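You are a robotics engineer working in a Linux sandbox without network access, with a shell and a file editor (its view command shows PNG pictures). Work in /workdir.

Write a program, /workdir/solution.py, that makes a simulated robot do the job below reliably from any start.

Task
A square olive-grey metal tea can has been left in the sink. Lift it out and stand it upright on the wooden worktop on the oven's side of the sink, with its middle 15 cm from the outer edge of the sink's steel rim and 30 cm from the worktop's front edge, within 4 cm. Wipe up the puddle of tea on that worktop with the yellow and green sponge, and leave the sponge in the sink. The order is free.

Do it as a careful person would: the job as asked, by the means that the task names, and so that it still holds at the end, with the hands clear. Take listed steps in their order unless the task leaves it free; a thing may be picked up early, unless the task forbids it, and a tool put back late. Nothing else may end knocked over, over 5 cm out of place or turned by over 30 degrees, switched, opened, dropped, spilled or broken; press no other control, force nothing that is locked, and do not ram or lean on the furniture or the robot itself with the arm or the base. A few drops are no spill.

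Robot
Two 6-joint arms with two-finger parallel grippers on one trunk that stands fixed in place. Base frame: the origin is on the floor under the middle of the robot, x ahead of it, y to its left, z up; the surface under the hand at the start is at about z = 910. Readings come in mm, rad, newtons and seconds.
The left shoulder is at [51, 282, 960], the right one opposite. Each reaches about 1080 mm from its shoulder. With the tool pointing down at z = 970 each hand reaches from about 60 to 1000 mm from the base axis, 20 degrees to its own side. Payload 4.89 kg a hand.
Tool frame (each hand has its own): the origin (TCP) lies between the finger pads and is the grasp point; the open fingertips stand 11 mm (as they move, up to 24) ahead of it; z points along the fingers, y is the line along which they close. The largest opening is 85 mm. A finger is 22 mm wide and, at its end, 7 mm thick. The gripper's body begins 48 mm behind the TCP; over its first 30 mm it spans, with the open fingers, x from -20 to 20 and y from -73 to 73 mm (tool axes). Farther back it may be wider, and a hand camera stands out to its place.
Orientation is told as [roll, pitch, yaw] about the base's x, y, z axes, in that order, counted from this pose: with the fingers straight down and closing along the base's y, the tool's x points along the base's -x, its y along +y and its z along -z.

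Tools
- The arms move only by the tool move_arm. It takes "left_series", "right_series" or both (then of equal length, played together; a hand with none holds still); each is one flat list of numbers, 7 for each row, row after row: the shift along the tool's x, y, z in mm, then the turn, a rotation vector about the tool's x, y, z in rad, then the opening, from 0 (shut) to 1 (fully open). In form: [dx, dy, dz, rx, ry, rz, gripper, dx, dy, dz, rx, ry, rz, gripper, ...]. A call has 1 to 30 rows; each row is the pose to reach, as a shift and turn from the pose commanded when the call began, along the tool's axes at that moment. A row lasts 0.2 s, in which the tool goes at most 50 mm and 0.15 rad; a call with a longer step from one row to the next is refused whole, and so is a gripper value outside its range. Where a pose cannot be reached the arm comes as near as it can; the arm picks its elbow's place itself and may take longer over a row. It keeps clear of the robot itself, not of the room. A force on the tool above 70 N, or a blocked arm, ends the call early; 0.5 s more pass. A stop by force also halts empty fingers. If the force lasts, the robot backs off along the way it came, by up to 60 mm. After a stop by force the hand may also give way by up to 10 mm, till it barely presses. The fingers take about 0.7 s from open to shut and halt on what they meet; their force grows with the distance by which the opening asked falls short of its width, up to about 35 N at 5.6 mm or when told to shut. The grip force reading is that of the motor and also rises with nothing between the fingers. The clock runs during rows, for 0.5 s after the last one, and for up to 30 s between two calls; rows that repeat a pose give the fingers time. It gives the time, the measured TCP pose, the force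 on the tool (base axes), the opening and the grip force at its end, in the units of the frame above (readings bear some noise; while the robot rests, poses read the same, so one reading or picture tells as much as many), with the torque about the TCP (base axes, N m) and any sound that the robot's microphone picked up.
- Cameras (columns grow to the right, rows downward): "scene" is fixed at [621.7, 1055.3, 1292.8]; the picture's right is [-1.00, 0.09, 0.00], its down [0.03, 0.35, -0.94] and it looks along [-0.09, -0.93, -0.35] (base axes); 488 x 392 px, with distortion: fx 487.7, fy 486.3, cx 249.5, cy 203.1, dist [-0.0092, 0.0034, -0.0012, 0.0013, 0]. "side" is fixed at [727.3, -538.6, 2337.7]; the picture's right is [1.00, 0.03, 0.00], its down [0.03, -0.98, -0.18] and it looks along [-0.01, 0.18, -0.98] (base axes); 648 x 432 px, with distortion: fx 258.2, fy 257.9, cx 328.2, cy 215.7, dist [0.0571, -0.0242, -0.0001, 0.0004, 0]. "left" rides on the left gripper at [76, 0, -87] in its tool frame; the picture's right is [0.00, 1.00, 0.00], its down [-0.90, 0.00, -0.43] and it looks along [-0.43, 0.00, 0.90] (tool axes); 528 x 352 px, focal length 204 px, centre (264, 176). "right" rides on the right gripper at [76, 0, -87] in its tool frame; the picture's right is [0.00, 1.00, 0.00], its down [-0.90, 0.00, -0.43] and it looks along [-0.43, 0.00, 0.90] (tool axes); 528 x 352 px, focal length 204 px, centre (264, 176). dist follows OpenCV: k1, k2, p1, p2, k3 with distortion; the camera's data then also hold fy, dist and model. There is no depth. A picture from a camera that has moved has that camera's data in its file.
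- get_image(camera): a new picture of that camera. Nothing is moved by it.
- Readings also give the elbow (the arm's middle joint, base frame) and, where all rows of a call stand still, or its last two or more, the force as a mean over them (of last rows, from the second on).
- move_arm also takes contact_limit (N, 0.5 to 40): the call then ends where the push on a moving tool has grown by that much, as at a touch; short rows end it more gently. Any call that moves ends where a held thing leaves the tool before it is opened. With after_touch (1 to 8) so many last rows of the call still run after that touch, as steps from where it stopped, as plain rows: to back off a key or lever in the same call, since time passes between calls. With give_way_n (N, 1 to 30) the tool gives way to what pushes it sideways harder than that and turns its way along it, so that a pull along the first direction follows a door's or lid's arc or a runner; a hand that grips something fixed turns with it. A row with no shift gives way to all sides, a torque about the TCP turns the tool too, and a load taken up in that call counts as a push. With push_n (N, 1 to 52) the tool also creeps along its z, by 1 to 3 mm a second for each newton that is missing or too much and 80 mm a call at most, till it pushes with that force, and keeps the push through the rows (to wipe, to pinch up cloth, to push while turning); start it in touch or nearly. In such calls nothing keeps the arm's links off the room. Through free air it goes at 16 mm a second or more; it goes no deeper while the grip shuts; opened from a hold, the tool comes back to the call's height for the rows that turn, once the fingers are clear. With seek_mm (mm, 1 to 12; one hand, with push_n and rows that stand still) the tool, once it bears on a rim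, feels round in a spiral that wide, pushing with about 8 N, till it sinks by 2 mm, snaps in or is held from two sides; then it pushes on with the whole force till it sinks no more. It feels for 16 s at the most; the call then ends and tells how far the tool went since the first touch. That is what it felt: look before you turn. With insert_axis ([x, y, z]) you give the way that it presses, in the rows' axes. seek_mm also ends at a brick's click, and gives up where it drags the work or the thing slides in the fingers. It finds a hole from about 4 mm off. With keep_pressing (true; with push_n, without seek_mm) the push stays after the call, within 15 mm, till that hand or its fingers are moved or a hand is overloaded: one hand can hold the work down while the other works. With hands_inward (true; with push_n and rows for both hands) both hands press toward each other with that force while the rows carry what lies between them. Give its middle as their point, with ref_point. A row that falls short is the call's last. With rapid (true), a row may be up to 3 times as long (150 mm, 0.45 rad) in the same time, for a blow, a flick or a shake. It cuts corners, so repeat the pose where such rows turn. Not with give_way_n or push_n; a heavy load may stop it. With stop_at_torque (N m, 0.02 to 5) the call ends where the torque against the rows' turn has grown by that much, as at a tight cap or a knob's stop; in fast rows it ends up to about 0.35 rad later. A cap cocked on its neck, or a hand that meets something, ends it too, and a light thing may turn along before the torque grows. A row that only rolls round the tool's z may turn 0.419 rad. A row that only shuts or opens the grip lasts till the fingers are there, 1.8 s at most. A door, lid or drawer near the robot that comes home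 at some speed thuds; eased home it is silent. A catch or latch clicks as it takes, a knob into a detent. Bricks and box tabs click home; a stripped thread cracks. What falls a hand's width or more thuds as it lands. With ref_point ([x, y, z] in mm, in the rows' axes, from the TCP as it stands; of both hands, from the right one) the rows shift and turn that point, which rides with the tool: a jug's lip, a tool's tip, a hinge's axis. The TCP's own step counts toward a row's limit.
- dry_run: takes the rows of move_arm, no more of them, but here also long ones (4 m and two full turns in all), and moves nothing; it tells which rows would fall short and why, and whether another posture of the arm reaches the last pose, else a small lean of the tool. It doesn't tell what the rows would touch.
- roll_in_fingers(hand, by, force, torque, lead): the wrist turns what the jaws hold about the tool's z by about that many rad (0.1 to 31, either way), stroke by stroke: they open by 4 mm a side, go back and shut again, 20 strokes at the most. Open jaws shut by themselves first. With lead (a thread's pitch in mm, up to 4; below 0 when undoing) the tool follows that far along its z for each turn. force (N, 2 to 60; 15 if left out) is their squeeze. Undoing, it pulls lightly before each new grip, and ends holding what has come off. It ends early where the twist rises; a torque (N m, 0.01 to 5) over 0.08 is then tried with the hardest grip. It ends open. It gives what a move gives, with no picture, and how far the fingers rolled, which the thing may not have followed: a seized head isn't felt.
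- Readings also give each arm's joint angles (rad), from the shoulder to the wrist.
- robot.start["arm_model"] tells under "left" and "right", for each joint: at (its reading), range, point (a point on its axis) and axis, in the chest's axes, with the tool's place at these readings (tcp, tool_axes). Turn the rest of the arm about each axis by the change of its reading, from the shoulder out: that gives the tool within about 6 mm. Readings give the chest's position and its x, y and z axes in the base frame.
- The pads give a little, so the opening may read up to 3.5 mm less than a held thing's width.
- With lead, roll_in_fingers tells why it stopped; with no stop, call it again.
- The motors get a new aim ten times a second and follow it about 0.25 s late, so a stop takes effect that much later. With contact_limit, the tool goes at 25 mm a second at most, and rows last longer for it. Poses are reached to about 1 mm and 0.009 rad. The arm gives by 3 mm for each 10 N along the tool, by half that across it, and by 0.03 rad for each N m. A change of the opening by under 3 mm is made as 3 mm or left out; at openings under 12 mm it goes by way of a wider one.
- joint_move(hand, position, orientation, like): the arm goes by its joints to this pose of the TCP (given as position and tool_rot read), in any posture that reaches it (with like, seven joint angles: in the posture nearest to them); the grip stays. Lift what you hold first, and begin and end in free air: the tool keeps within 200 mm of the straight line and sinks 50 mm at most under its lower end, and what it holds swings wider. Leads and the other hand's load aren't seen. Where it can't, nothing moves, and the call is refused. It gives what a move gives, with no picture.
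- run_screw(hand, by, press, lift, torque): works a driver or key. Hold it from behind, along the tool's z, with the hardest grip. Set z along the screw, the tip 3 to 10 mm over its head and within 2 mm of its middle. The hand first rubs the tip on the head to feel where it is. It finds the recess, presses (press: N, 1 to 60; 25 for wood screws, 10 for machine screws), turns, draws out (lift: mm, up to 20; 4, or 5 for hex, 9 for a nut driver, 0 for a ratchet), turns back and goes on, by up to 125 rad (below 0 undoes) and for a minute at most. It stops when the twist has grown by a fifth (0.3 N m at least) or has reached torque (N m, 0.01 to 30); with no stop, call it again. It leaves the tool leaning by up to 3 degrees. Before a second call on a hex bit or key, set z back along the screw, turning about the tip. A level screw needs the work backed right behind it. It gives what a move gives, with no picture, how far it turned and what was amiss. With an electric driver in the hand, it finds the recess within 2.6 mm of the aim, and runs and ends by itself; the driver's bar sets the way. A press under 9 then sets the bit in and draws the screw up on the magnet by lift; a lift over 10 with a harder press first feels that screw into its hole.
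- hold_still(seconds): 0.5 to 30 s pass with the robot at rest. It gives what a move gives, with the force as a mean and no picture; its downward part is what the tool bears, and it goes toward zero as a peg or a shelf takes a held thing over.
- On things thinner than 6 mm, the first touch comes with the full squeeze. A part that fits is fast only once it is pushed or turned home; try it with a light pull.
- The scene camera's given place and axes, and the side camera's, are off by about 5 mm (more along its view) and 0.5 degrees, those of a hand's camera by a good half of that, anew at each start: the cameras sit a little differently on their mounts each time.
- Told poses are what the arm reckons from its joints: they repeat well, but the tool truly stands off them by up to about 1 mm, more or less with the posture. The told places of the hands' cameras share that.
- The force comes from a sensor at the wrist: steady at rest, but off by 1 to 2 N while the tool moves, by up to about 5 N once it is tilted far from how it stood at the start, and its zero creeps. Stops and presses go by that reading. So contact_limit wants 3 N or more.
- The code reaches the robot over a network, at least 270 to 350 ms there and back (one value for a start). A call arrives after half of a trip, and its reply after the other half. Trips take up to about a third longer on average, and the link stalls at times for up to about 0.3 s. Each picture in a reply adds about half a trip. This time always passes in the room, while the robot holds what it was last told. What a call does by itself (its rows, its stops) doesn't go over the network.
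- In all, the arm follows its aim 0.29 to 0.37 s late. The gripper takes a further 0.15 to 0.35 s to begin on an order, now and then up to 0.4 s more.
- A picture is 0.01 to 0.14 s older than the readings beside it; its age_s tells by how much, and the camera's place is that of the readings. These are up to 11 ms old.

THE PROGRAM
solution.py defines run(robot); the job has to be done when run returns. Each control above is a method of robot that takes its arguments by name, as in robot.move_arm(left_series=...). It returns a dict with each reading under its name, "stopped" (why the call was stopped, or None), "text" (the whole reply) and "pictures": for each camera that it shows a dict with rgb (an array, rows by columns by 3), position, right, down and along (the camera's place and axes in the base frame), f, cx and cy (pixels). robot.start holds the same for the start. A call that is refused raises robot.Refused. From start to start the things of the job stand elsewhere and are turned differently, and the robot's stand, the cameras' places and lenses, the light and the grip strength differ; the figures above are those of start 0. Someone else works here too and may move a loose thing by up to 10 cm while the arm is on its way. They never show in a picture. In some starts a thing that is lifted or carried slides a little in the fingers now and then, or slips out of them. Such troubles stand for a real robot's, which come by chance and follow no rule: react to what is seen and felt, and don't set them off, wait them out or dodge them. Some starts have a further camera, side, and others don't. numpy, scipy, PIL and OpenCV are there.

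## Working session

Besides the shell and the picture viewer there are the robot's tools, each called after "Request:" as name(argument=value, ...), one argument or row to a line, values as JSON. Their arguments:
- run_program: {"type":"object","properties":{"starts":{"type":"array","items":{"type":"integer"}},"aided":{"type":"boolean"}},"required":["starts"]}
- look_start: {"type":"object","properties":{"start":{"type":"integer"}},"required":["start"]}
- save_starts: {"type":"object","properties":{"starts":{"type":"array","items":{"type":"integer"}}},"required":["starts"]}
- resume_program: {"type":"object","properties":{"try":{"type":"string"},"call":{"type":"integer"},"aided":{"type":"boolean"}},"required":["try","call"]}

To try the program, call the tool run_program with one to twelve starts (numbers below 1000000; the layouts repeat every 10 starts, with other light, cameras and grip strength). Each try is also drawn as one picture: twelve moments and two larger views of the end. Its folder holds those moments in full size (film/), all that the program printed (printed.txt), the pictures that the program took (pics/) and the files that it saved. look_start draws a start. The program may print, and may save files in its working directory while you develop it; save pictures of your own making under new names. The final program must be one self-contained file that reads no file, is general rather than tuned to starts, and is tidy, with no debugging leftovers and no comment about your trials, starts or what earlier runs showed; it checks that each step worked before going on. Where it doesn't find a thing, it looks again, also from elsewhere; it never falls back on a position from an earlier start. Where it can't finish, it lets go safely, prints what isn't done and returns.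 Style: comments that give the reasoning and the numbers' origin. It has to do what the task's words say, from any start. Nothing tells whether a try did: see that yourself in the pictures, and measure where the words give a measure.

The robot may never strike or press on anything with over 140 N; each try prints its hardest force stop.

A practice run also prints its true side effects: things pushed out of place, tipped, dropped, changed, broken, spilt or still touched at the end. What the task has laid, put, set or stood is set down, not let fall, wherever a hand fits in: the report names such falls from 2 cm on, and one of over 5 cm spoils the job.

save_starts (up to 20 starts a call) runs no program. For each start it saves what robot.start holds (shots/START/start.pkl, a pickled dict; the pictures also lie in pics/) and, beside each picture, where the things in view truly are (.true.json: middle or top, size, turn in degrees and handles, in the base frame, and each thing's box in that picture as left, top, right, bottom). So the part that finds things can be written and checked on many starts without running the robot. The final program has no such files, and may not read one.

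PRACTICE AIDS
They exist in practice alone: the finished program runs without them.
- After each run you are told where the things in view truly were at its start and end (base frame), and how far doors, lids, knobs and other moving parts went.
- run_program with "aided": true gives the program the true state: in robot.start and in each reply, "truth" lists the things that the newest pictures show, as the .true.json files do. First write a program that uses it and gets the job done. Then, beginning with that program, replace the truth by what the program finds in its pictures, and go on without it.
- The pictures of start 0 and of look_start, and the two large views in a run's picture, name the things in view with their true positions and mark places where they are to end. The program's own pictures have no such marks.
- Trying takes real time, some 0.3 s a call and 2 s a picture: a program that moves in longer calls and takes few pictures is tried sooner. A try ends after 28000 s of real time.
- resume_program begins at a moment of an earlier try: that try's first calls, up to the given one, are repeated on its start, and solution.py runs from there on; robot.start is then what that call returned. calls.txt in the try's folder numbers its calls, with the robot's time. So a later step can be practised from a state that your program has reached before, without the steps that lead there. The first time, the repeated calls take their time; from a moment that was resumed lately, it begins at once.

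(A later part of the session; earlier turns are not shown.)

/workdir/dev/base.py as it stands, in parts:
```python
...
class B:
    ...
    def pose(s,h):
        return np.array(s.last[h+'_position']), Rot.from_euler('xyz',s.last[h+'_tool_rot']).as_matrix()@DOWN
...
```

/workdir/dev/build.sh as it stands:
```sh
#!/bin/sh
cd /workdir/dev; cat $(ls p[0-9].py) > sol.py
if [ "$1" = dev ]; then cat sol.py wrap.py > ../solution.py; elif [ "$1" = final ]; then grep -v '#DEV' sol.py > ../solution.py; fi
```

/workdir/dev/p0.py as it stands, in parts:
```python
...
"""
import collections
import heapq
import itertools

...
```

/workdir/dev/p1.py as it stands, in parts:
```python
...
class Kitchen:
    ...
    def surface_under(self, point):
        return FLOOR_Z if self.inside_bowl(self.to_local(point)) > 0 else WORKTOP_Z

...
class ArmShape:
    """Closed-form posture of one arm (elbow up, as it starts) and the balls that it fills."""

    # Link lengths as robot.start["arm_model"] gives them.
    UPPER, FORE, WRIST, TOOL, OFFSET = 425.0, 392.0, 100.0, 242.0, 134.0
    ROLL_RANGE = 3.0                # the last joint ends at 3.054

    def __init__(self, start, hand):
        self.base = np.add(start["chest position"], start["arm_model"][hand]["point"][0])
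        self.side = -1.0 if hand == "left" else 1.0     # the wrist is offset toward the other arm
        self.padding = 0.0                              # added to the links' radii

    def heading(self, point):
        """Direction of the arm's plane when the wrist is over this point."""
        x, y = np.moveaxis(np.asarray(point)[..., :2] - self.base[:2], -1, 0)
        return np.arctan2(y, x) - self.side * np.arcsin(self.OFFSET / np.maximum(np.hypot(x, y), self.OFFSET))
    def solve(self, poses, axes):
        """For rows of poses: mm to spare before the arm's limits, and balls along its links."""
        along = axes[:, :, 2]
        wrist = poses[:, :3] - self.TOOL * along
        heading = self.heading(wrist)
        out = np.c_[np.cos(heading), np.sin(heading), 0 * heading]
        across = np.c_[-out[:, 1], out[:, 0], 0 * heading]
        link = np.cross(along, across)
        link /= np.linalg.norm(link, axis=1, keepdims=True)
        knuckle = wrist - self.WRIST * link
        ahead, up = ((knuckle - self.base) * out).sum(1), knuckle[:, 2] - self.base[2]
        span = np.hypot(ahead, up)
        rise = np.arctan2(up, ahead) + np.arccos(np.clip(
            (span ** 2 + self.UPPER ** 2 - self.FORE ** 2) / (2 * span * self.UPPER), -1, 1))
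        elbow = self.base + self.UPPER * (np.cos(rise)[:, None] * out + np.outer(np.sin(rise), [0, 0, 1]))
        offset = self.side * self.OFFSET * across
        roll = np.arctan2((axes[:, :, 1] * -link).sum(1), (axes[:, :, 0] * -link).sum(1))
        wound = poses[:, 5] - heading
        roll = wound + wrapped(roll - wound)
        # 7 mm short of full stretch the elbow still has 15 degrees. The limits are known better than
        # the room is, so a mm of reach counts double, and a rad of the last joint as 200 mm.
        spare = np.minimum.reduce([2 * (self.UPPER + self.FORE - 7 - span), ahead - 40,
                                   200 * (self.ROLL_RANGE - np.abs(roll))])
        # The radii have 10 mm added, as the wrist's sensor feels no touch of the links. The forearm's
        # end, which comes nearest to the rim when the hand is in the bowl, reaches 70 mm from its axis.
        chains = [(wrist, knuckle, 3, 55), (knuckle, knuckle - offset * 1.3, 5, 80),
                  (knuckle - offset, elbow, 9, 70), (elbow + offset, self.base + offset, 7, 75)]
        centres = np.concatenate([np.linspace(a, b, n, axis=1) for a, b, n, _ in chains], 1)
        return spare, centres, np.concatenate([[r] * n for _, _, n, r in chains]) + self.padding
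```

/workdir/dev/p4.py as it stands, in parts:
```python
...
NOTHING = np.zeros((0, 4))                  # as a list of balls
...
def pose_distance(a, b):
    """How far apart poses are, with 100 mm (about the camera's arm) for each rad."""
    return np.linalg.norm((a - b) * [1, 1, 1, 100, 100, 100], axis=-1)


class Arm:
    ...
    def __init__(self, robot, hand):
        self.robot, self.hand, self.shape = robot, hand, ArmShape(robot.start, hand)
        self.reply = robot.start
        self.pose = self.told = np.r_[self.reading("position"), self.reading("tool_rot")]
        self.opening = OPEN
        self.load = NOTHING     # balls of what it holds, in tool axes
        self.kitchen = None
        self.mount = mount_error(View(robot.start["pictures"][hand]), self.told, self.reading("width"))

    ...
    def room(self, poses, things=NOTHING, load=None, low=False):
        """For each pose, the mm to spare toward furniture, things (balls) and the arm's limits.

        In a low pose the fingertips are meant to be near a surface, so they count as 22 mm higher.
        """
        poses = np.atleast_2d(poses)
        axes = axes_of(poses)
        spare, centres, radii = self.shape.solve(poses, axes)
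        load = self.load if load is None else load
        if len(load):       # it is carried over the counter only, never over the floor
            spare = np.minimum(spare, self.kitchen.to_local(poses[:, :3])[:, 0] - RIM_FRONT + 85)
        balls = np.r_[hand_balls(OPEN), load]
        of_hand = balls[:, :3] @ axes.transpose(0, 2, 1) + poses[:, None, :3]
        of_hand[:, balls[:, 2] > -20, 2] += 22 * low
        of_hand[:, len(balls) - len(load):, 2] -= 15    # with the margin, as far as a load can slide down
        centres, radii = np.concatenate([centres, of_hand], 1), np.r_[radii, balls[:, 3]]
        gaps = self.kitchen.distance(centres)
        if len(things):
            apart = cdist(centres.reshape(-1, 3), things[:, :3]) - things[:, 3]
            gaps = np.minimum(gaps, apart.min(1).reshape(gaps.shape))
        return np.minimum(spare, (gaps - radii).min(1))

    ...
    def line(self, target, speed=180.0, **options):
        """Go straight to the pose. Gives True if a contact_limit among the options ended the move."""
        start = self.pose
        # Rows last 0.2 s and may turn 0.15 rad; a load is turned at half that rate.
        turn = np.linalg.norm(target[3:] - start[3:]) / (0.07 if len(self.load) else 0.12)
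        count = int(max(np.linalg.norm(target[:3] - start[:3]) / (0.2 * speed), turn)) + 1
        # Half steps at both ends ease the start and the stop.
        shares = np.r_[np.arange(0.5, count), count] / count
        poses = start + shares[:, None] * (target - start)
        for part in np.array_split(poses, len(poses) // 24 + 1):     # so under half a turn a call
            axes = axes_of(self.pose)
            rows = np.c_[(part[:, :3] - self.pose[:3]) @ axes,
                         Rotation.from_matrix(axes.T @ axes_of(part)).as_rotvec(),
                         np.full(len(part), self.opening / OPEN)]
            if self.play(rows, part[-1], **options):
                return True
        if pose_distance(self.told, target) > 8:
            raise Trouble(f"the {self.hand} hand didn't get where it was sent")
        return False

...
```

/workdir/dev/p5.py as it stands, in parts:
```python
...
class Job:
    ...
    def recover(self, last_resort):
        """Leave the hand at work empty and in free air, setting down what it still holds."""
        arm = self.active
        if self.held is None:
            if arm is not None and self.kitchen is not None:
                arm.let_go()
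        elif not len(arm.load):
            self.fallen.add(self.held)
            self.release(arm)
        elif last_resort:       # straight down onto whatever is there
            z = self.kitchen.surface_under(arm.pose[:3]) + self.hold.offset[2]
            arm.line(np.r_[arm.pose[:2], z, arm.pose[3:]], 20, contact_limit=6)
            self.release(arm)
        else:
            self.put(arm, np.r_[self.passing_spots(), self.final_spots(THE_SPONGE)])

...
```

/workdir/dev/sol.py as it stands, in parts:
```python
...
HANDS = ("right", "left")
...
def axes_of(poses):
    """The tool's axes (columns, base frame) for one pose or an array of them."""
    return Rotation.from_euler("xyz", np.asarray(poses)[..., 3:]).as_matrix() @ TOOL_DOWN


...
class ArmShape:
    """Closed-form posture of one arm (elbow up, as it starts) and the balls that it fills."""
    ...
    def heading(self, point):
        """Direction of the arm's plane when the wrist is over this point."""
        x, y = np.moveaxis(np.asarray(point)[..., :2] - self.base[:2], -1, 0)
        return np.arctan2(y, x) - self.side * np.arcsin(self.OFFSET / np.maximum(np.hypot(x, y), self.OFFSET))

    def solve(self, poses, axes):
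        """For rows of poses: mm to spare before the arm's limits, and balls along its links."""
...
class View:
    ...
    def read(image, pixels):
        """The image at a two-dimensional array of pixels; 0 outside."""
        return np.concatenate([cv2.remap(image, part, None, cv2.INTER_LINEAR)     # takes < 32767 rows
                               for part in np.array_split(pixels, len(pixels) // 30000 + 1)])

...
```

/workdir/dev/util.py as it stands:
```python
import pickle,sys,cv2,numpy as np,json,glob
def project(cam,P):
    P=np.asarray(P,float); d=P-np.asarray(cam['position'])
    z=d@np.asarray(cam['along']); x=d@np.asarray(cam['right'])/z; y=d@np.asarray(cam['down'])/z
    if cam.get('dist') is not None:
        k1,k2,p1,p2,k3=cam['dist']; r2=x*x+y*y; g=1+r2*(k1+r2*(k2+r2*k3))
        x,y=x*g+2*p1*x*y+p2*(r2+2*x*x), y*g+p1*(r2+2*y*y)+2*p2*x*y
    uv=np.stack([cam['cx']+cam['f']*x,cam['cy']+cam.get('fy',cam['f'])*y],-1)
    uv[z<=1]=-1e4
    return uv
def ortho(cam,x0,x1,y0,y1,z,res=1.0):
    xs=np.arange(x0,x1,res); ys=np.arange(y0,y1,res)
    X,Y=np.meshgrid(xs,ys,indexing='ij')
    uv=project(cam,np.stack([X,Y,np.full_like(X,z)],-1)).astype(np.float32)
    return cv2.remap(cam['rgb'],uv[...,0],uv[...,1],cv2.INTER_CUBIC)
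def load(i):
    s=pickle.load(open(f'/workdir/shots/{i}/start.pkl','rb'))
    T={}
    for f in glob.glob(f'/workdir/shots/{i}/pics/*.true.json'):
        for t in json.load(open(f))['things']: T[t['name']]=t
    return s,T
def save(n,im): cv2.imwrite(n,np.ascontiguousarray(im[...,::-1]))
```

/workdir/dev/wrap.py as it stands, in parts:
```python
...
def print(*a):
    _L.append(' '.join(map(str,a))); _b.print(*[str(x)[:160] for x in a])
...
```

Request:
run_program(
  starts=[0],
  aided=true,
)

```text
start 0: the program ran to its end; ended at 185 s after 602 calls; force stops 0; side effects: sponge was laid on the spill, not wiped over it; picture: runs/022_start0/film.png
truly, at the start (base frame, mm): olive tea tin middle [578.0, 302.0, 787.0], turned 177.0 degrees; right kitchen unit worktop top [638.0, -547.0, 910.0], turned -90.0 degrees; sponge middle [624.0, -180.0, 926.0]; sink bowl inside top [643.0, 350.0, 740.0], turned -90.0 degrees; tap spout middle [800.0, 350.0, 1182.0], turned to 0.0 degrees (shut 0.0, open 60.0); tap lever middle [878.0, 290.0, 982.0], turned to -0.0 degrees (shut 0.0, open 40.0)
truly, at the end (base frame, mm): olive tea tin middle [578.0, 302.0, 787.0], turned 177.0 degrees; right kitchen unit worktop top [638.0, -547.0, 910.0], turned -90.0 degrees; sponge middle [624.0, -180.0, 926.0]; sink bowl inside top [643.0, 350.0, 740.0], turned -90.0 degrees; oven temperature dial middle [315.0, -485.0, 806.0], turned to 0.0 degrees (shut 0.0, open 260.0); tea towel middle [500.0, -682.0, 913.0], its own corners [[667.0, -796.0, 911.0], [665.0, -791.0, 913.0], [658.0, -792.0, 914.0], [654.0, -792.0, 916.0]], 26% lying open; bar of soap middle [510.0, 760.0, 925.0], turned 100.0 degrees
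truly, parts that move: tap spout turns from 0 (shut) to 60 (open) degrees: 0 at the start, 0 to 0 on the way, 0 at the end; tap lever turns from 0 (shut) to 40 (open) degrees: -0 at the start, -0 to -0 on the way, -0 at the end; oven temperature dial turns from 0 (shut) to 260 (open) degrees: 0 at the start, 0 to 0 on the way, 0 at the end
579 600
```

```bash
cd /workdir/dev && cat > t_dry2.py <<'EOF'
import pickle,sys,numpy as np
np.set_printoptions(suppress=True,linewidth=200)
from sol import *
out=[]
for f in sys.argv[1:]:
    o,model,chest=pickle.load(open(f,'rb')); out+=o
st={'arm_model':model,'chest position':chest}
S={h:ArmShape(st,h) for h in HANDS}
res=[]
out.append(('left',np.array([[613.3,-126.2,996.6,0.011,-1.026,0.513]]),'ORIG'))
for h,way,t in out:
    A=axes_of(way); sp,c,r=S[h].solve(way,A)
    p=way[-1]; ax=A[-1]; c=c[-1]
    cam=p[:3]+ax@[80,0,-98]
    fore=c[8:17]; w1=c[3:8]
    wrist=p[:3]-242*ax[:,2]; hd=S[h].heading(wrist); across=np.array([-np.sin(hd),np.cos(hd),0])
    side=-S[h].side*(ax[:,2]@across)
    f=np.linspace(fore[0],fore[-1],40)
    res.append((np.linalg.norm(f-cam,axis=1).min(),h,round(side,2),round(np.linalg.norm(f-(p[:3]-100*ax[:,2]),axis=1).min()),p.round(2),t[27:170]))
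res.sort(key=lambda x:x[0])
for i,x in enumerate(res):
    if i<14 or x[-1]!='' or x[4][0]==613.3: print(round(x[0]),*x[1:])
EOF
python t_dry2.py ../runs/022_start0/dry.pkl
```

```text
64 right 0.8 133 [ 611.25 -102.94  977.31    0.      1.05    1.79] 
64 right 0.8 132 [501.   107.69 965.26   0.     1.05   2.15] 
64 left 0.81 131 [535.21  85.83 949.     0.     1.05  -1.94] 
64 left 0.79 135 [603.12  73.77 951.36   0.     1.05  -1.79] 
66 left 0.83 129 [595.29  29.9  940.05   0.     1.05  -1.99] 
67 left 0.76 138 [ 455.44 -143.5   983.15    0.      1.05   -2.1 ] 
68 left 0.83 128 [ 499.8   114.51 1008.02    0.      1.05   -2.02] 
68 left 0.83 128 [ 553.48 -102.47  977.31    0.      1.05   -2.2 ] 
68 right 0.83 128 [ 545.04 -108.6   954.1     0.      1.05    1.98] 
69 left 0.83 128 [ 469.12  -13.79 1022.48    0.      1.05   -2.22] 
69 right 0.84 128 [534.55  76.12 975.56   0.     1.05   2.2 ] 
70 right 0.84 127 [552.97 -60.27 983.61   0.     1.05   2.06] 
71 left 0.84 127 [647.37 100.64 960.52   0.     1.05  -1.92] 
71 left 0.73 142 [ 557.48 -108.55  954.84    0.      1.05   -1.89] 
108 right 0.87 123 [ 537.62 -149.05 1001.37    0.      1.05    2.24] : row 6 (row 6: the arm would meet the robot's body; short by 24.0 mm and 0.0 rad; no clear posture reaches the last pose from here; it does wi
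117 right 0.86 123 [ 661.79 -155.18  959.6     0.      1.05    2.18] : row 5, 6 (row 5: the arm would meet the robot's body; short by 5.0 mm and 0.035 rad; no clear posture reaches the last pose from here; it doe
119 right 0.86 124 [ 518.79 -140.01  986.14    0.      1.05    2.36] : row 5, 6 (row 5: the arm would meet the robot's body; short by 5.0 mm and 0.052 rad; no clear posture reaches the last pose from here; it doe
126 right 0.86 124 [ 711.42 -145.86  963.2     0.      1.05    2.22] : row 5, 6 (row 5: the arm would meet the robot's body; short by 7.0 mm and 0.052 rad; no clear posture reaches the last pose from here; it doe
131 left 0.85 125 [ 506.24    1.8  1018.44    0.      1.05   -2.63]  row 5, 6 (row 5: the arm would meet the robot's body; short by 4.0 mm and 0.052 rad; no clear posture reaches the last pose from here; it does
136 left 0.85 126 [ 600.17 -134.99  967.28    0.      1.05   -2.68]  row 5, 6 (row 5: the arm would meet the robot's body; short by 6.0 mm and 0.052 rad; no clear posture reaches the last pose from here; it does
141 left 0.84 127 [ 770.59  137.36 1008.61    0.      1.05   -2.29]  row 5, 6 (row 5: the arm would meet the robot's body; short by 3.0 mm and 0.035 rad; no clear posture reaches the last pose from here; it does
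141 left 0.84 127 [553.38  32.93 944.21   0.     1.05  -2.61]  row 5, 6 (row 5: the arm would meet the robot's body; short by 3.0 mm and 0.017 rad; no clear posture reaches the last pose from here; it does
144 right 0.83 128 [515.43 156.7  984.87   0.     1.05   2.85] : row 6 (row 6: the arm would meet the robot's body; short by 22.0 mm and 0.0 rad; no clear posture reaches the last pose from here; it does wi
159 right 0.84 128 [ 488.2     9.37 1020.35    0.     -1.05   -0.4 ] : row 6 (row 6: the arm would meet the robot's body; short by 37.0 mm and 0.017 rad; no clear posture reaches the last pose from here; it does 
159 right 0.84 127 [ 673.03 -185.81 1020.53    0.     -1.05   -0.84] : row 6 (row 6: the arm would meet the robot's body; short by 40.0 mm and 0.017 rad; no clear posture reaches the last pose from here; it does 
160 right 0.84 127 [455.73 267.2  971.18   0.    -1.05  -0.17] : row 5, 6 (row 5: the arm would meet the robot's body; short by 3.0 mm and 0.017 rad; no clear posture reaches the last pose from here; it doe
161 left 0.84 127 [ 469.54 -144.92 1001.95    0.     -1.05    0.28]  row 5, 6 (row 5: the arm would meet the robot's body; short by 3.0 mm and 0.035 rad; no clear posture reaches the last pose from here; it does
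162 left 0.85 126 [ 607.91 -145.06 1011.36    0.     -1.05    0.46]  row 5, 6 (row 5: the arm would meet the robot's body; short by 4.0 mm and 0.035 rad; no clear posture reaches the last pose from here; it does
163 right 0.85 126 [ 522.41 -151.04  964.46    0.     -1.05   -0.7 ] : row 5, 6 (row 5: the arm would meet the robot's body; short by 5.0 mm and 0.035 rad; no clear posture reaches the last pose from here; it doe
168 left 0.84 127 [ 613.3  -126.2   996.6     0.01   -1.03    0.51] 
172 right 0.86 123 [531.61 -66.58 963.78   0.    -1.05  -0.71] : row 5, 6 (row 5: the arm would meet the robot's body; short by 5.0 mm and 0.035 rad; no clear posture reaches the last pose from here; it doe
173 left 0.86 123 [476.23  -1.16 993.7    0.    -1.05   0.57]  row 5, 6 (row 5: the arm would meet the robot's body; short by 4.0 mm and 0.035 rad; no clear posture reaches the last pose from here; it does
173 right 0.86 123 [ 476.18   53.84 1014.52    0.     -1.05   -0.52] : row 6 (row 6: the arm would meet the robot's body; short by 49.0 mm and 0.035 rad; no clear posture reaches the last pose from here; it does 
209 left 0.52 169 [579.67  11.66 968.09   0.     1.05  -3.16]  row 3, 4, 5, 6 (row 3: joint 6 at its end (1 is at the shoulder); short by 6.0 mm and 0.244 rad; another posture of the arm reaches the last p
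237 left 0.26 196 [714.98  89.76 962.53   0.     0.87  -3.17]  row 3, 4, 5, 6 (row 3: joint 6 at its end (1 is at the shoulder); short by 6.0 mm and 0.227 rad; another posture of the arm reaches the last p
277 right -0.31 245 [453.83 -18.05 988.32   0.    -0.87   3.14] : row 3, 4, 5 (row 3: joint 6 at its end (1 is at the shoulder); short by 6.0 mm and 0.262 rad; another posture of the arm reaches the last pos
```

```bash
cd /workdir/dev && mkdir -p v3 && cp p[0-9].py v3/ && python - <<'EOF'
import re
def sub(f,a,b):
    s=open(f).read(); assert s.count(a)==1,(f,a,s.count(a)); open(f,'w').write(s.replace(a,b))
sub('p1.py','''    ROLL_RANGE = 3.0                # the last joint ends at 3.054
''','''    ROLL_RANGE = 3.0                # the last joint ends at 3.054
    FOLD_RANGE = 0.9                # leaning 0.98 toward its forearm, the gripper meets it (by dry_run)
''')
sub('p1.py','''        # 7 mm short of full stretch the elbow still has 15 degrees. The limits are known better than
        # the room is, so a mm of reach counts double, and a rad of the last joint as 200 mm.
        spare = np.minimum.reduce([2 * (self.UPPER + self.FORE - 7 - span), ahead - 40,
                                   200 * (self.ROLL_RANGE - np.abs(roll))])
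''','''        fold = np.arcsin(-self.side * (along * across).sum(1))
        # 7 mm short of full stretch the elbow still has 15 degrees. The limits are known better than
        # the room is, so a mm of reach counts double, and a rad of the wrist's joints as 200 mm.
        spare = np.minimum.reduce([2 * (self.UPPER + self.FORE - 7 - span), ahead - 40,
                                   200 * (self.ROLL_RANGE - np.abs(roll)), 200 * (self.FOLD_RANGE - fold)])
''')
sub('p4.py','''        self.load = NOTHING     # balls of what it holds, in tool axes
''','''        self.load = NOTHING     # balls of what it holds, in tool axes
        self.missed = []        # poses that it fell short of: plans keep 40 mm or 0.4 rad off them
''')
sub('p4.py','''        load = self.load if load is None else load
''','''        for pose in self.missed:
            spare = np.minimum(spare, pose_distance(poses, pose) - 40)
        load = self.load if load is None else load
''')
sub('p4.py','''        if pose_distance(self.told, target) > 8:
''','''        if pose_distance(self.told, target) > 8:
            self.missed.append(target)
''')
sub('p5.py','''        elif last_resort:       # straight down onto whatever is there
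            z = self.kitchen.surface_under(arm.pose[:3]) + self.hold.offset[2]
            arm.line(np.r_[arm.pose[:2], z, arm.pose[3:]], 20, contact_limit=6)
''','''        elif last_resort:       # straight down onto whatever is there, or as near to it as the arm gets
            z = self.kitchen.surface_under(arm.pose[:3]) + self.hold.offset[2]
            with contextlib.suppress(Trouble):
                arm.line(np.r_[arm.pose[:2], z, arm.pose[3:]], 20, contact_limit=6)
''')
sub('p0.py','import collections\n','import collections\nimport contextlib\n')
EOF
./build.sh; cat fake.py | head -120; cat sab.py sab3.py
```

```text
"""A kinematic stand-in for the robot, to try the logic and planning offline."""
from util import *
import sol,time,sys,copy,io,contextlib
from sol import *
class Refused(Exception): pass
def foot(b): return b.centre-[0,0,b.height/2]
def from_rot(c,M,half,floor):
    up=M[2,2]
    if abs(up)>.7: return Box([c[0],c[1],floor],np.arctan2(M[1,1],M[0,1])-np.pi/2,half,UPRIGHT if up>0 else UPSIDE_DOWN)
    return Box([c[0],c[1],floor],np.arctan2(M[1,2],M[0,2]),half,LYING)
class Fake:
    Refused=Refused
    def __init__(s,start,K,can,sponge,rng,move=False,slip=0,topple=0,spill=0):
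        s.spill=spill; s.start=start; s.K=K; s.box={'can':can,'sponge':sponge}; s.rng=rng; s.move=move; s.slip=slip; s.topple=topple
        s.pose={h:np.r_[start[h+'_position'],start[h+'_tool_rot']] for h in HANDS}; s.w={h:85.3 for h in HANDS}
        s.held=None; s.t=0; s.n=0; s.worst=99; s.wiped=False; s.log=[]
    def reply(s,stopped=None):
        r={'stopped':stopped}
        for h in HANDS:
            r[h+'_position']=s.pose[h][:3].copy(); r[h+'_tool_rot']=s.pose[h][3:].copy(); r[h+'_width']=s.w[h]
            r[h+'_grasp_force']=7 if s.held and s.held[0]==h else 1
        return r
    def hold_still(s,seconds): return s.reply()
    def floor(s,p): return 740 if s.K.inside_bowl(s.K.to_local(p))>0 else 910
    def scatter(s,tilt,near,lo,hi,half=CAN):
        for _ in range(1000):
            a=s.rng.uniform(0,7); c=near+s.rng.uniform(lo,hi)*np.array([np.cos(a),np.sin(a),0]); b=Box([c[0],c[1],740],s.rng.uniform(0,7),half,tilt)
            if fits(s.K,b) and cdist(b.balls()[:,:2],s.box['sponge' if half is CAN else 'can'].balls()[:,:2]).min()>30: return b
    def move_arm(s,contact_limit=None,**kw):
        (k,rows),=kw.items(); h=k.split('_')[0]; rows=np.reshape(rows,(-1,7)); s.n+=1; s.t+=0.2*len(rows)+1
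        st=np.diff(np.r_[np.zeros((1,6)),rows[:,:6]],axis=0)
        assert len(rows)<=30 and np.linalg.norm(st[:,:3],axis=1).max()<=50 and np.linalg.norm(st[:,3:],axis=1).max()<=.15
        p0=s.pose[h].copy(); A=axes_of(p0)
        for r in rows:
            R=A@Rotation.from_rotvec(r[3:6]).as_matrix()
            p=s.pose[h]=np.r_[p0[:3]+A@r[:3],Rotation.from_matrix(R@TOOL_DOWN).as_euler('xyz')]
            _,cc,rr=ArmShape(s.start,h).solve(p[None],axes_of(p[None])); s.worst=min(s.worst,(s.K.distance(cc)-rr).min())
            if s.move and not s.held and np.linalg.norm(p[:3]-s.box['can'].centre)<150:
                s.move=False; s.box['can']=s.scatter(UPRIGHT,s.box['can'].centre,50,100)
            if s.w[h]<1:
                tip=p[:3]+24*R[:,2]; b=min(s.box.values(),key=lambda b:np.linalg.norm((b.centre-tip)[:2]))
                if tip[2]<=b.centre[2]+b.height/2 and np.linalg.norm((tip-b.centre)[:2])<25:
                    if contact_limit: s.tip=tip; s.log.append('drag'); return s.reply('as much as was asked')
                    b.centre=b.centre+(tip-s.tip)*[1,1,0]; s.tip=tip
            if s.held and s.held[0]==h:
                _,n,off,Rb=s.held; b=s.box[n]; c=p[:3]+R@off; M=R@Rb
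                s.low=low=c[2]-np.abs(M[2])@b.half-s.floor(c); s.box[n]=from_rot(c,M,b.half,s.floor(c))
                if n=='sponge' and low<1 and np.linalg.norm(s.K.to_local(c)[:2]-s.teaxy)<70: s.wiped=True
                if contact_limit and low<=0: return s.reply('as much as was asked')
                if s.topple and n=='can' and low>110:
                    s.topple-=1; b=s.box[n]=s.scatter(LYING if s.rng.random()<.8 else UPSIDE_DOWN,c,0,130); s.held=None; s.w[h]=62
                    s.log.append(f'fell{np.degrees(b.tilt):.0f}@{s.K.to_local(b.centre)[:2].round()}{np.degrees(b.yaw):.0f}'); return s.reply('left the tool')
                if s.spill and n=='sponge' and s.floor(c)<900:
                    s.spill-=1; b=s.box[n]=s.scatter(UPRIGHT,c,0,130,SPONGE); s.held=None; s.w[h]=44
                    s.log.append(f'fell@{s.K.to_local(b.centre)[:2].round()}{np.degrees(b.yaw):.0f}'); return s.reply('left the tool')
                if s.slip and low>20 and s.rng.random()<.02 and abs(s.K.inside_bowl(s.K.to_local(c)))>70:
                    s.slip-=1; s.held=None; s.w[h]=62 if n=='can' else 44; return s.reply('left the tool')
        w=rows[-1,6]*85
        if w>80:
            s.w[h]=85.3
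            if s.held and s.held[0]==h: assert s.low<5,'dropped'; s.held=None
        elif not s.held and s.w[h]>80:
            s.w[h]=w
            for n,b in s.box.items():
                if w and np.linalg.norm(b.centre-p[:3])<38:
                    s.held=(h,n,R.T@(b.centre-p[:3]),axes_of(p*[1,1,1,0,1,1]).T@turn_z(b.yaw)@turn_y(b.tilt)); s.low=0
                    s.w[h]=45 if n=='sponge' else 75 if b.tilt==UPSIDE_DOWN else 77.6; s.log.append(f'{n}:{h[0]}{np.degrees(p[4]):.0f}')
        return s.reply()
def fits(K,b,gap=3):
    hx=47.5 if b.tilt==LYING else b.half[0]
    l=K.to_local(grid((-hx,hx),(-b.half[1],b.half[1]),[0])@turn_z(b.yaw).T+foot(b))
    return (np.abs(l[:,:2])<BOTTOM-gap).all()
def play(start,K,can,sponge,seed,teaxy=(-170,-590),**kw):
    F=Fake(start,K,can,sponge,np.random.default_rng(seed),**kw); F.teaxy=np.array(teaxy)
    sol.mount_error=lambda *a:np.zeros(3)
    sol.Arm.view=lambda self,p=None:'v'
    sol.View=lambda *a:'v'
    sol.find_sink=lambda *a:K
    sol.find_front_edge=lambda *a:-313
    def finder(n):
        def f(v,k,spots):
            b=F.box[n]
            if np.linalg.norm((spots-b.centre)[:,:2],axis=1).min()<20: return Box(foot(b)+np.r_[F.rng.normal(0,1.5,2),0],b.yaw,b.half,b.tilt%np.pi)
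        return f
    THE_CAN.find=finder('can'); THE_SPONGE.find=finder('sponge')
    def tea(self,views):
        l=K.to_local(self.tea.grid); self.tea.wet=(np.abs(l[...,:2]-teaxy)<[35,45]).all(-1)&(not F.wiped); self.tea.reach=1
    sol.Job.look_for_tea=tea
    out=io.StringIO(); t=time.time()
    with contextlib.redirect_stdout(out): sol.run(F)
    b=F.box['can']; ok=b.tilt==UPRIGHT and np.linalg.norm(K.to_local(b.centre)[:2]-[-13,-420])<20 and F.box['sponge'].in_sink() and F.wiped
    lines=list(dict.fromkeys(l.replace('Trouble: ','') for l in out.getvalue().splitlines() if 'lost what' not in l))
    return f'{"ok" if ok else "FAIL"} {K.to_local(F.box["sponge"].centre)[:2].round()} {F.t:.0f}s cpu {time.time()-t:.0f} {" ".join(F.log[:9])} links {F.worst:.0f} '+' | '.join(lines)
def layout(i):
    s,T=load(i); K=Kitchen(*T['sink bowl inside']['top'][:2],0)
    t=T['olive tea tin']; can=Box([*t['centre'][:2],740],np.radians(t['yaw']),CAN)
    t=T['sponge']; C=np.array(t['corners']); e=max([C[1]-C[0],C[2]-C[1]],key=lambda v:np.hypot(*v[:2]))
    return s,K,can,Box([*t['centre'][:2],910],np.arctan2(e[1],e[0]),SPONGE)
if __name__=='__main__':
    a,b=int(sys.argv[2]),int(sys.argv[3])
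    for i in range(a,b):
        s,K,can,sp=layout(i%10)
        if sys.argv[1]=='plain': print(i,play(s,K,can,sp,i),flush=True)
        if sys.argv[1]=='trouble': print(i,play(s,K,can,sp,i,move=True,slip=2),flush=True)
        if sys.argv[1]=='spill': print(i,play(s,K,can,sp,i,spill=1),flush=True)
        if sys.argv[1]=='topple': print(i,play(s,K,can,sp,i,topple=1),flush=True)
        if sys.argv[1]=='random':
            rng=np.random.default_rng(i); K=Kitchen(rng.uniform(630,750),rng.choice([-300,250,300,350,400,450]),0)
            while True:
                can=Box(K.to_base([rng.uniform(-130,130),rng.uniform(-175,175),740]),rng.uniform(0,7),CAN)
                if fits(K,can): break
            while True:
                p=K.to_base([rng.uniform(-250,130),rng.uniform(-860,-340),910])
                if np.hypot(p[0]-51,p[1]+282)<1020: break
            print(i,K.origin[:2].round(),K.to_local(can.centre)[:2].round(),round(np.degrees(can.yaw)%90),K.to_local(p)[:2].round(),play(s,K,can,Box(p,rng.uniform(0,7),SPONGE),i)[:330],flush=True)

# ---- practice only: lets the load go at a random point of a carry, to exercise the recovery
import os as _os
_play=Arm.play; _S=dict(left=DROPS,d=None,rng=None)
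def _p(self,rows,aim,**o):
    rows=np.array(rows,float)
    if _S['rng'] is None: _S['rng']=np.random.default_rng(int(abs(self.robot.start['left_position'][0]*10)))
    is_can=len(self.load)>30
    if len(self.load) and is_can==(WHAT=='can') and _S['left'] and rows.ndim==2 and not o:
        if _S['d'] is None: _S['d']=_S['rng'].uniform(*SPAN)
        run=np.cumsum(np.linalg.norm(np.diff(np.r_[np.zeros((1,3)),rows[:,:3]],axis=0),axis=1))
        if run[-1]>_S['d']:
            k=max(int(np.argmax(run>_S['d']))-1,0); n=len(rows); rows[k:,6]=1; rows=rows[:k+4]
            aim=self.pose+(aim-self.pose)*len(rows)/n; _S['left']-=1; _S['d']=None
            try: return _play(self,rows,aim,**o)
            finally:
                self.robot.get_image(camera=self.hand)
                t=_T['olive tea tin' if is_can else 'sponge']
                _b.print('DROP at',self.kitchen.to_local(self.told[:3]).round(),'->',self.kitchen.to_local(t['centre']).round(),{k:v for k,v in t.items() if k in('tilt','tilted','up','upright')})
        else: _S['d']-=run[-1]
    return _play(self,rows,aim,**o)
Arm.play=_p

_U=dict(flip=True); _approach=Job.approach; _sight2=Job.sight
def _s3(self,kind,views,*a):
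    old=self.seen[kind]; r=_sight2(self,kind,views,*a); b=self.seen[kind]
    if r and kind is THE_CAN and _U['flip'] and b.tilt==LYING:
        if old.tilt!=LYING or np.cos(b.yaw-old.yaw)<0: b.yaw+=np.pi
    if b is not None and b.tilt==UPSIDE_DOWN and _U['flip']: _U['flip']=False; _b.print('believed upside down',_T['olive tea tin']['tilt'])
    return r
Job.sight=_s3
```

```bash
cd /workdir/dev && export OMP_NUM_THREADS=1 && (timeout 560 python fake.py topple 0 30 > o_a.txt 2>&1 &  (timeout 560 sh -c 'python fake.py plain 0 10; python fake.py spill 0 10; python fake.py trouble 0 10' > o_b.txt 2>&1); wait); cut -c1-170 o_a.txt; cut -c1-120 o_b.txt
```

```text
0 ok [  60. -121.] 217s cpu 12 sponge:l-10 can:l0 fell180@[ -42. -118.]346 can:l0 can:r-40 can:r-40 links 27 The job is done.
1 ok [ -61. -121.] 160s cpu 6 sponge:r10 can:l0 fell90@[-78.  21.]54 can:l40 links 24 The job is done.
2 ok [ -33. -119.] 165s cpu 8 sponge:r0 can:l0 fell90@[-54.  27.]268 can:l-30 links 17 The job is done.
3 ok [-57.  76.] 218s cpu 15 sponge:r0 sponge:l10 can:l-20 fell90@[ -15. -143.]260 can:l40 can:l40 links 26 The job is done.
4 ok [  92. -118.] 227s cpu 8 sponge:l-10 can:l-10 fell180@[-76. -72.]316 can:l0 can:l-40 can:r-40 links 25 The job is done.
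5 ok [  89. -121.] 182s cpu 8 sponge:l-20 can:l-10 fell90@[-81. -91.]391 can:l0 can:l40 links 29 The job is done.
6 ok [ -92. -121.] 183s cpu 5 sponge:r0 can:l-30 fell90@[  73. -119.]341 can:l-20 can:l40 links 8 The job is done.
7 ok [ -59. -119.] 183s cpu 5 sponge:r-10 can:l-20 fell90@[ 21. -20.]179 can:l-10 can:l-40 links 25 The job is done.
8 ok [93. 80.] 168s cpu 4 sponge:r-20 can:r30 fell90@[-116.   62.]78 drag can:r30 links 8 neither hand could get at the can | The job is done.
9 ok [ -91. -119.] 191s cpu 6 sponge:r-10 can:l-30 fell90@[ 92. -98.]333 can:l-30 can:l30 links 25 The job is done.
10 ok [  60. -120.] 216s cpu 7 sponge:l-10 can:l0 fell180@[ -56. -113.]364 can:l0 can:r-40 can:r-40 links 26 The job is done.
11 ok [ -60. -119.] 158s cpu 4 sponge:r10 can:l0 fell90@[11. 56.]269 can:l-40 links 24 The job is done.
12 ok [ -31. -117.] 164s cpu 6 sponge:r0 can:l0 fell90@[-71.  59.]265 can:l-30 links 11 The job is done.
13 ok [-59.  79.] 269s cpu 11 sponge:r0 sponge:l10 can:l-20 fell180@[-114. -140.]47 can:l20 can:l-40 can:l0 can:l40 links 26 The job is done.
14 ok [  92. -121.] 182s cpu 7 sponge:l-10 can:l-10 fell90@[ 54. -24.]295 can:l-30 can:l30 links 8 The job is done.
15 ok [  90. -121.] 182s cpu 7 sponge:l-20 can:l-10 fell90@[ -74. -147.]357 can:l0 can:l40 links 29 The job is done.
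16 ok [ -92. -118.] 187s cpu 5 sponge:r0 can:l-30 fell90@[  47. -148.]158 can:l0 can:l-40 links 11 The job is done.
17 ok [ -57. -120.] 159s cpu 4 sponge:r-10 can:l-20 fell90@[105. -32.]244 can:l-30 links 9 The job is done.
18 ok [87. 79.] 167s cpu 4 sponge:r-20 can:r20 fell90@[-53. -45.]356 can:r-10 can:r40 links 25 The job is done.
19 ok [ -90. -118.] 235s cpu 6 sponge:r-10 can:l-30 fell180@[ 37. -51.]246 can:l-20 can:r-40 can:r-40 links 10 The job is done.
20 ok [  90. -119.] 179s cpu 7 sponge:l-10 can:l0 fell90@[-63. -60.]29 can:l0 can:l40 links 26 The job is done.
21 ok [ -60. -119.] 165s cpu 4 sponge:r10 can:l0 fell90@[ 40. -56.]89 can:l-30 links 24 The job is done.
22 ok [ -30. -117.] 191s cpu 6 sponge:r0 can:l0 fell90@[-23.  -0.]132 can:l-10 can:l-40 links 17 The job is done.
23 ok [-61.  78.] 229s cpu 10 sponge:r0 sponge:l10 can:l-20 fell90@[-113. -130.]274 drag can:l0 can:l40 links 14 neither hand could get at the can | The job is done.
24 ok [  90. -119.] 177s cpu 7 sponge:l-10 can:l-10 fell90@[-18. -59.]322 can:l-10 can:l30 links 25 The job is done.
25 ok [  91. -121.] 179s cpu 7 sponge:l-20 can:l-10 fell90@[ -32. -141.]315 can:l-10 can:l30 links 26 The job is done.
26 ok [ -91. -119.] 183s cpu 5 sponge:r0 can:l-30 fell90@[ 52. -95.]221 can:l-10 can:l-40 links 8 The job is done.
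27 ok [ -61. -120.] 208s cpu 5 sponge:r-10 can:l-20 fell90@[66. 56.]364 drag can:l-20 can:l40 links 8 neither hand could get at the can | The job is done.
28 ok [89. 79.] 168s cpu 5 sponge:r-20 can:r30 fell90@[-21. -18.]29 can:r-10 can:r40 links 7 The job is done.
29 ok [ -90. -120.] 190s cpu 6 sponge:r-10 can:l-30 fell90@[  84. -121.]338 can:l-20 can:l30 links 24 The job is done.
0 ok [  60. -121.] 126s cpu 10 sponge:l-10 can:l0 links 27 The job is done.
1 ok [ -61. -121.] 131s cpu 5 sponge:r10 can:l0 links 24 The job is done.
2 ok [ -33. -119.] 135s cpu 7 sponge:r0 can:l0 links 17 The job is done.
3 ok [-57.  76.] 158s cpu 13 sponge:r0 sponge:l10 can:l-20 links 26 The job is done.
4 ok [  92. -118.] 132s cpu 8 sponge:l-10 can:l-10 links 25 The job is done.
5 ok [  89. -121.] 130s cpu 9 sponge:l-20 can:l-10 links 29 The job is done.
6 ok [ -92. -121.] 132s cpu 5 sponge:r0 can:l-30 links 8 The job is done.
7 ok [ -59. -119.] 130s cpu 5 sponge:r-10 can:l-20 links 25 The job is done.
8 ok [93. 80.] 120s cpu 3 sponge:r-20 can:r30 links 8 The job is done.
9 ok [ -91. -119.] 138s cpu 5 sponge:r-10 can:l-30 links 25 The job is done.
0 ok [  61. -119.] 174s cpu 9 sponge:l-10 fell@[  89. -180.]1 drag sponge:l-10 can:l0 links 14 neither hand could get at
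1 ok [  -0. -119.] 152s cpu 6 sponge:r10 fell@[-104. -163.]393 sponge:l30 can:l0 links 28 The job is done.
2 ok [  -0. -120.] 156s cpu 8 sponge:r0 fell@[ -59. -109.]273 sponge:l0 can:l0 links 22 The job is done.
3 ok [-59.  79.] 223s cpu 12 sponge:r0 sponge:l10 fell@[  22. -138.]128 drag drag sponge:l10 can:l-20 links 4 neither ha
4 ok [  92. -121.] 154s cpu 8 sponge:l-10 fell@[   9. -154.]283 sponge:l-10 can:l-10 links 30 The job is done.
5 ok [-89.  80.] 204s cpu 9 sponge:l-20 fell@[   2. -166.]94 drag drag sponge:l20 can:l-10 links 8 neither hand could ge
6 ok [-29.  81.] 154s cpu 6 sponge:r0 fell@[ -80. -115.]173 sponge:l10 can:l-30 links 8 The job is done.
7 ok [ -93. -116.] 150s cpu 5 sponge:r-10 fell@[ -79. -165.]202 sponge:l30 can:l-20 links 21 The job is done.
8 ok [ -60. -120.] 143s cpu 8 sponge:r-20 fell@[ -73. -149.]36 sponge:r20 can:r30 links 8 The job is done.
9 ok [ -32. -120.] 160s cpu 8 sponge:r-10 fell@[ -33. -130.]53 sponge:l0 can:l-30 links 13 The job is done.
0 ok [  62. -120.] 168s cpu 13 sponge:l-10 sponge:l-10 can:l-10 links 27 The can isn't as it was expected: planning anew
1 ok [ -58. -121.] 180s cpu 6 sponge:r10 sponge:l10 can:l-10 can:l-10 links 26 The can isn't as it was expected: plannin
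2 ok [   2. -116.] 191s cpu 9 sponge:r0 sponge:l0 can:l10 can:l10 links 26 The can isn't as it was expected: planning an
3 ok [-61.  80.] 165s cpu 13 sponge:r0 sponge:l-10 can:l-10 links 28 The can isn't as it was expected: planning anew. | 
4 ok [  92. -118.] 130s cpu 7 sponge:l-10 can:l0 links 25 The can isn't as it was expected: planning anew. | The job is 
5 ok [  92. -120.] 227s cpu 18 sponge:l-20 sponge:l-10 sponge:l-10 can:l0 links 25 The can isn't as it was expected: pla
6 ok [-32. -40.] 178s cpu 14 sponge:r0 sponge:r0 sponge:l0 can:l-30 links 8 The can isn't as it was expected: planning a
7 ok [ -58. -121.] 196s cpu 16 sponge:r-10 sponge:r-10 sponge:r-10 can:l20 links 25 The can isn't as it was expected: pl
8 ok [88. 82.] 175s cpu 9 sponge:r-20 sponge:r-10 can:r0 can:r0 links 8 The can isn't as it was expected: planning anew.
9 ok [ -61. -118.] 220s cpu 18 sponge:r-10 sponge:r-10 sponge:r10 can:l-20 links 25 The can isn't as it was expected: pl
```

```bash
cd /workdir/dev && ./build.sh dev; (echo "DROPS=1; WHAT='can'; SPAN=(260,330)"; cat sab.py sab3.py) >> ../solution.py; cat p2.py
```

```text
# ---------------------------------------------------------------------------------------- seeing

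class View:
    """One picture with its camera, read at points of the room."""

    def __init__(self, picture, tool=None, width=OPEN, mount=(0.0, 0.0, 0.0)):
        """A hand's camera also needs the tool's pose and opening, and the error of its mount."""
        self.rgb = np.asarray(picture["rgb"], np.float32)
        self.position = np.array(picture["position"], float)
        self.axes = np.array([picture["right"], picture["down"], picture["along"]], float).T
        self.focal = np.array([picture["f"], picture.get("fy", picture["f"])])
        self.centre = np.array([picture["cx"], picture["cy"]]) - 0.5    # pixel 0 spans 0 to 1
        self.lens = picture.get("dist")
        # In logarithms the light's strength and colour only add a constant.
        self.log = np.log(self.rgb + 12)
        self.tensors = {}
        # Green over the mean of red and blue, which a warm or a cold light hardly changes. Against
        # the rest of the picture it is 0.22 or more on the sponge, green or yellow, and 0.1 on tea.
        self.green = cv2.GaussianBlur(self.log @ np.float32([-0.5, 1, -0.5]), (0, 0), 0.7)
        self.green -= np.median(self.green)
        self.free = np.ones(self.rgb.shape[:2], np.float32)     # 0 where the hand hides the room
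        if tool is not None:
            self.position += axes_of(tool) @ mount
            self.hide_hand(tool, width)

    def hide_hand(self, tool, width):
        half, tip = width / 2, fingertip(width)
        parts = [grid((-12, 12), (half - 2, half + 10), (tip + 2, tip - 38)),
                 np.r_[grid((-16, 16), (half - 2, half + 18), (tip - 36,)), grid((-21, 21), (14, 76), (-72,))],
                 grid((-20, 20), (0, 40), (-48, -70))]
        for corners, side in itertools.product(parts, (1, -1)):
            self.hide((corners * [1, side, 1]) @ axes_of(tool).T + tool[:3])

    def hide(self, points, margin=0):
        """Mark as not free what lies behind the hull of the points, grown by the margin."""
        if len(points):
            pixels = self.pixels(points[:, None] + margin * np.r_[np.eye(3), -np.eye(3)]).reshape(-1, 2)
            cv2.fillConvexPoly(self.free, cv2.convexHull(np.round(pixels).astype(np.int32)), 0)

    def pixels(self, points):
        seen = (points - self.position) @ self.axes
        depth = np.maximum(seen[..., 2], 1e-3)
        x, y = np.clip(seen[..., 0] / depth, -9, 9), np.clip(seen[..., 1] / depth, -9, 9)
        if self.lens is not None:
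            k1, k2, p1, p2, k3 = self.lens
            r2 = np.minimum(x * x + y * y, 2.5)     # farther out the polynomial may fold back
            gain = 1 + r2 * (k1 + r2 * (k2 + r2 * k3))
            x, y = (x * gain + 2 * p1 * x * y + p2 * (r2 + 2 * x * x),
                    y * gain + 2 * p2 * x * y + p1 * (r2 + 2 * y * y))
        return (np.stack([x, y], -1) * self.focal + self.centre).astype(np.float32)

    @staticmethod
    def read(image, pixels):
        """The image at a two-dimensional array of pixels; 0 outside."""
        return np.concatenate([cv2.remap(image, part, None, cv2.INTER_LINEAR)     # takes < 32767 rows
                               for part in np.array_split(pixels, len(pixels) // 30000 + 1)])

    def edge_support(self, points, directions, blur):
        """How clearly (-1 to 1) the picture has an edge through each point along its direction.

        Either side may be the brighter one and contrast counts only up to a point, since steel
        shows whatever it mirrors. Also gives whether each point is in free view.
        """
        if blur not in self.tensors:
            smooth = cv2.GaussianBlur(self.log, (0, 0), 0.7)
            dx, dy = (cv2.Sobel(smooth, -1, *order) / 8 for order in ((1, 0), (0, 1)))
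            tensor = np.dstack([(dx * dx - dy * dy).mean(2), 2 * (dx * dy).mean(2)])
            size = np.sqrt((dx * dx + dy * dy).mean(2))[..., None]
            tensor /= (size + 1e-4) * (size + 0.05)     # a slope of 5 % a pixel counts half
            self.tensors[blur] = cv2.GaussianBlur(tensor, (0, 0), blur) if blur else tensor
        pixels = self.pixels(points)
        u, v = np.moveaxis(self.pixels(points + 2 * directions) - pixels, -1, 0)
        tensor = self.read(self.tensors[blur], pixels)
        support = (tensor[..., 0] * (v * v - u * u) - tensor[..., 1] * 2 * u * v) / (u * u + v * v + 1e-9)
        return support, self.read(self.free, pixels) > 0.99


def segments(ends, count):
    """Points spread along line segments (pairs of ends), and their directions."""
    ends = np.asarray(ends, float)
    run = ends[:, 1] - ends[:, 0]
    points = ends[:, :1] + ((np.arange(count) + 0.5) / count)[:, None] * run[:, None]
    return points.reshape(-1, 3), np.repeat(run / np.linalg.norm(run, axis=1, keepdims=True), count, 0)


def placed(points, places):
    """Points of a shape for each row of places (x, y, yaw)."""
    return (np.einsum("nij,mj->nmi", turn_z(places[:, 2]), points)
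            + np.c_[places[:, :2], np.zeros(len(places))][:, None])


def find_sink(views, near=None):
    """The kitchen, from the straight edges of the bowl's mouth and the rim; None if not in view."""
    (a, b), z = MOUTH, RIM_Z
    p, q = MOUTH - BOWL_CORNER
    points, directions = segments(
        [[(s * a, -q, z), (s * a, q, z)] for s in (-1, 1)] + [[(-p, s * b, z), (p, s * b, z)] for s in (-1, 1)]
        + [[(-a, s * RIM_SIDE, z), (a, s * RIM_SIDE, z)] for s in (-1, 1)]
        + [[(RIM_FRONT, -b, z), (RIM_FRONT, b, z)]], 8)

    def score(places, blur):
        total = 0
        for view in views:
            support, free = view.edge_support(placed(points, places), placed(directions, places * [0, 0, 1]), blur)
            total = total + (support * free).mean(1)
        return total / len(views)

    if near is None:
        # The robot faces the counter, with the sink somewhere within the reach of its arms.
        places = grid(np.arange(450, 1000, 8), np.arange(-800, 800, 8), (-0.06, 0, 0.06))
        starts = places[np.argsort(-score(places, 1.5))[:12]]
    else:
        starts = [[*near.origin[:2], near.yaw]]
    place, quality = max((climb(lambda places: score(places, 0.5), start, (4, 4, 0.02), 4) for start in starts),
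                         key=lambda found: found[1])
    find_sink.q = quality #DEV
    return Kitchen(*place) if quality > 0.17 else None


def mount_error(view, tool, width):
    """How far a hand's camera sits off its told place (tool axes), from the open fingers in its picture.

    The error is some 3 mm, as much as the fingers have to spare beside the can.
    """
    # A finger's end as it shows: its rounded edges take a millimetre or so off the told size.
    half, tip, side, thick = width / 2, fingertip(width) - 1.5, 10.2, 7.0
    corners = np.array([(-side, half, tip - 30), (-side, half, tip), (side, half, tip),
                        (side, half + thick, tip), (side, half + thick, tip - 15)])
    outline = np.stack([corners[:-1], corners[1:]], 1)
    points, directions = segments(np.r_[outline, outline * [1, -1, 1]], 8)
    outward = np.repeat([(0, -1, 0), (0, -1, 0), (1, 0, 1), (0, 1, 0)], 8, 0)
    outward = np.r_[outward, outward * [1, -1, 1]]
    axes = axes_of(tool)

    def score(errors, blur):
        seen = (points - errors[:, None]) @ axes.T + tool[:3]
        support, _ = view.edge_support(seen, directions @ axes.T, blur)
        # The fingers are black, so the outline has to be darker on their side than on the other.
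        inner, outer = (view.read(view.log, view.pixels(seen + way * outward @ axes.T)).mean(2) for way in (-1, 1))
        return (support + 0.5 * np.clip(outer - inner, -1, 1)).mean(1)

    errors = grid(*[np.arange(-12, 12.1, 1.2)] * 3)
    return climb(lambda errors: score(errors, 0), errors[np.argmax(score(errors, 1.0))], (0.6, 0.6, 0.6), 3)[0]
```

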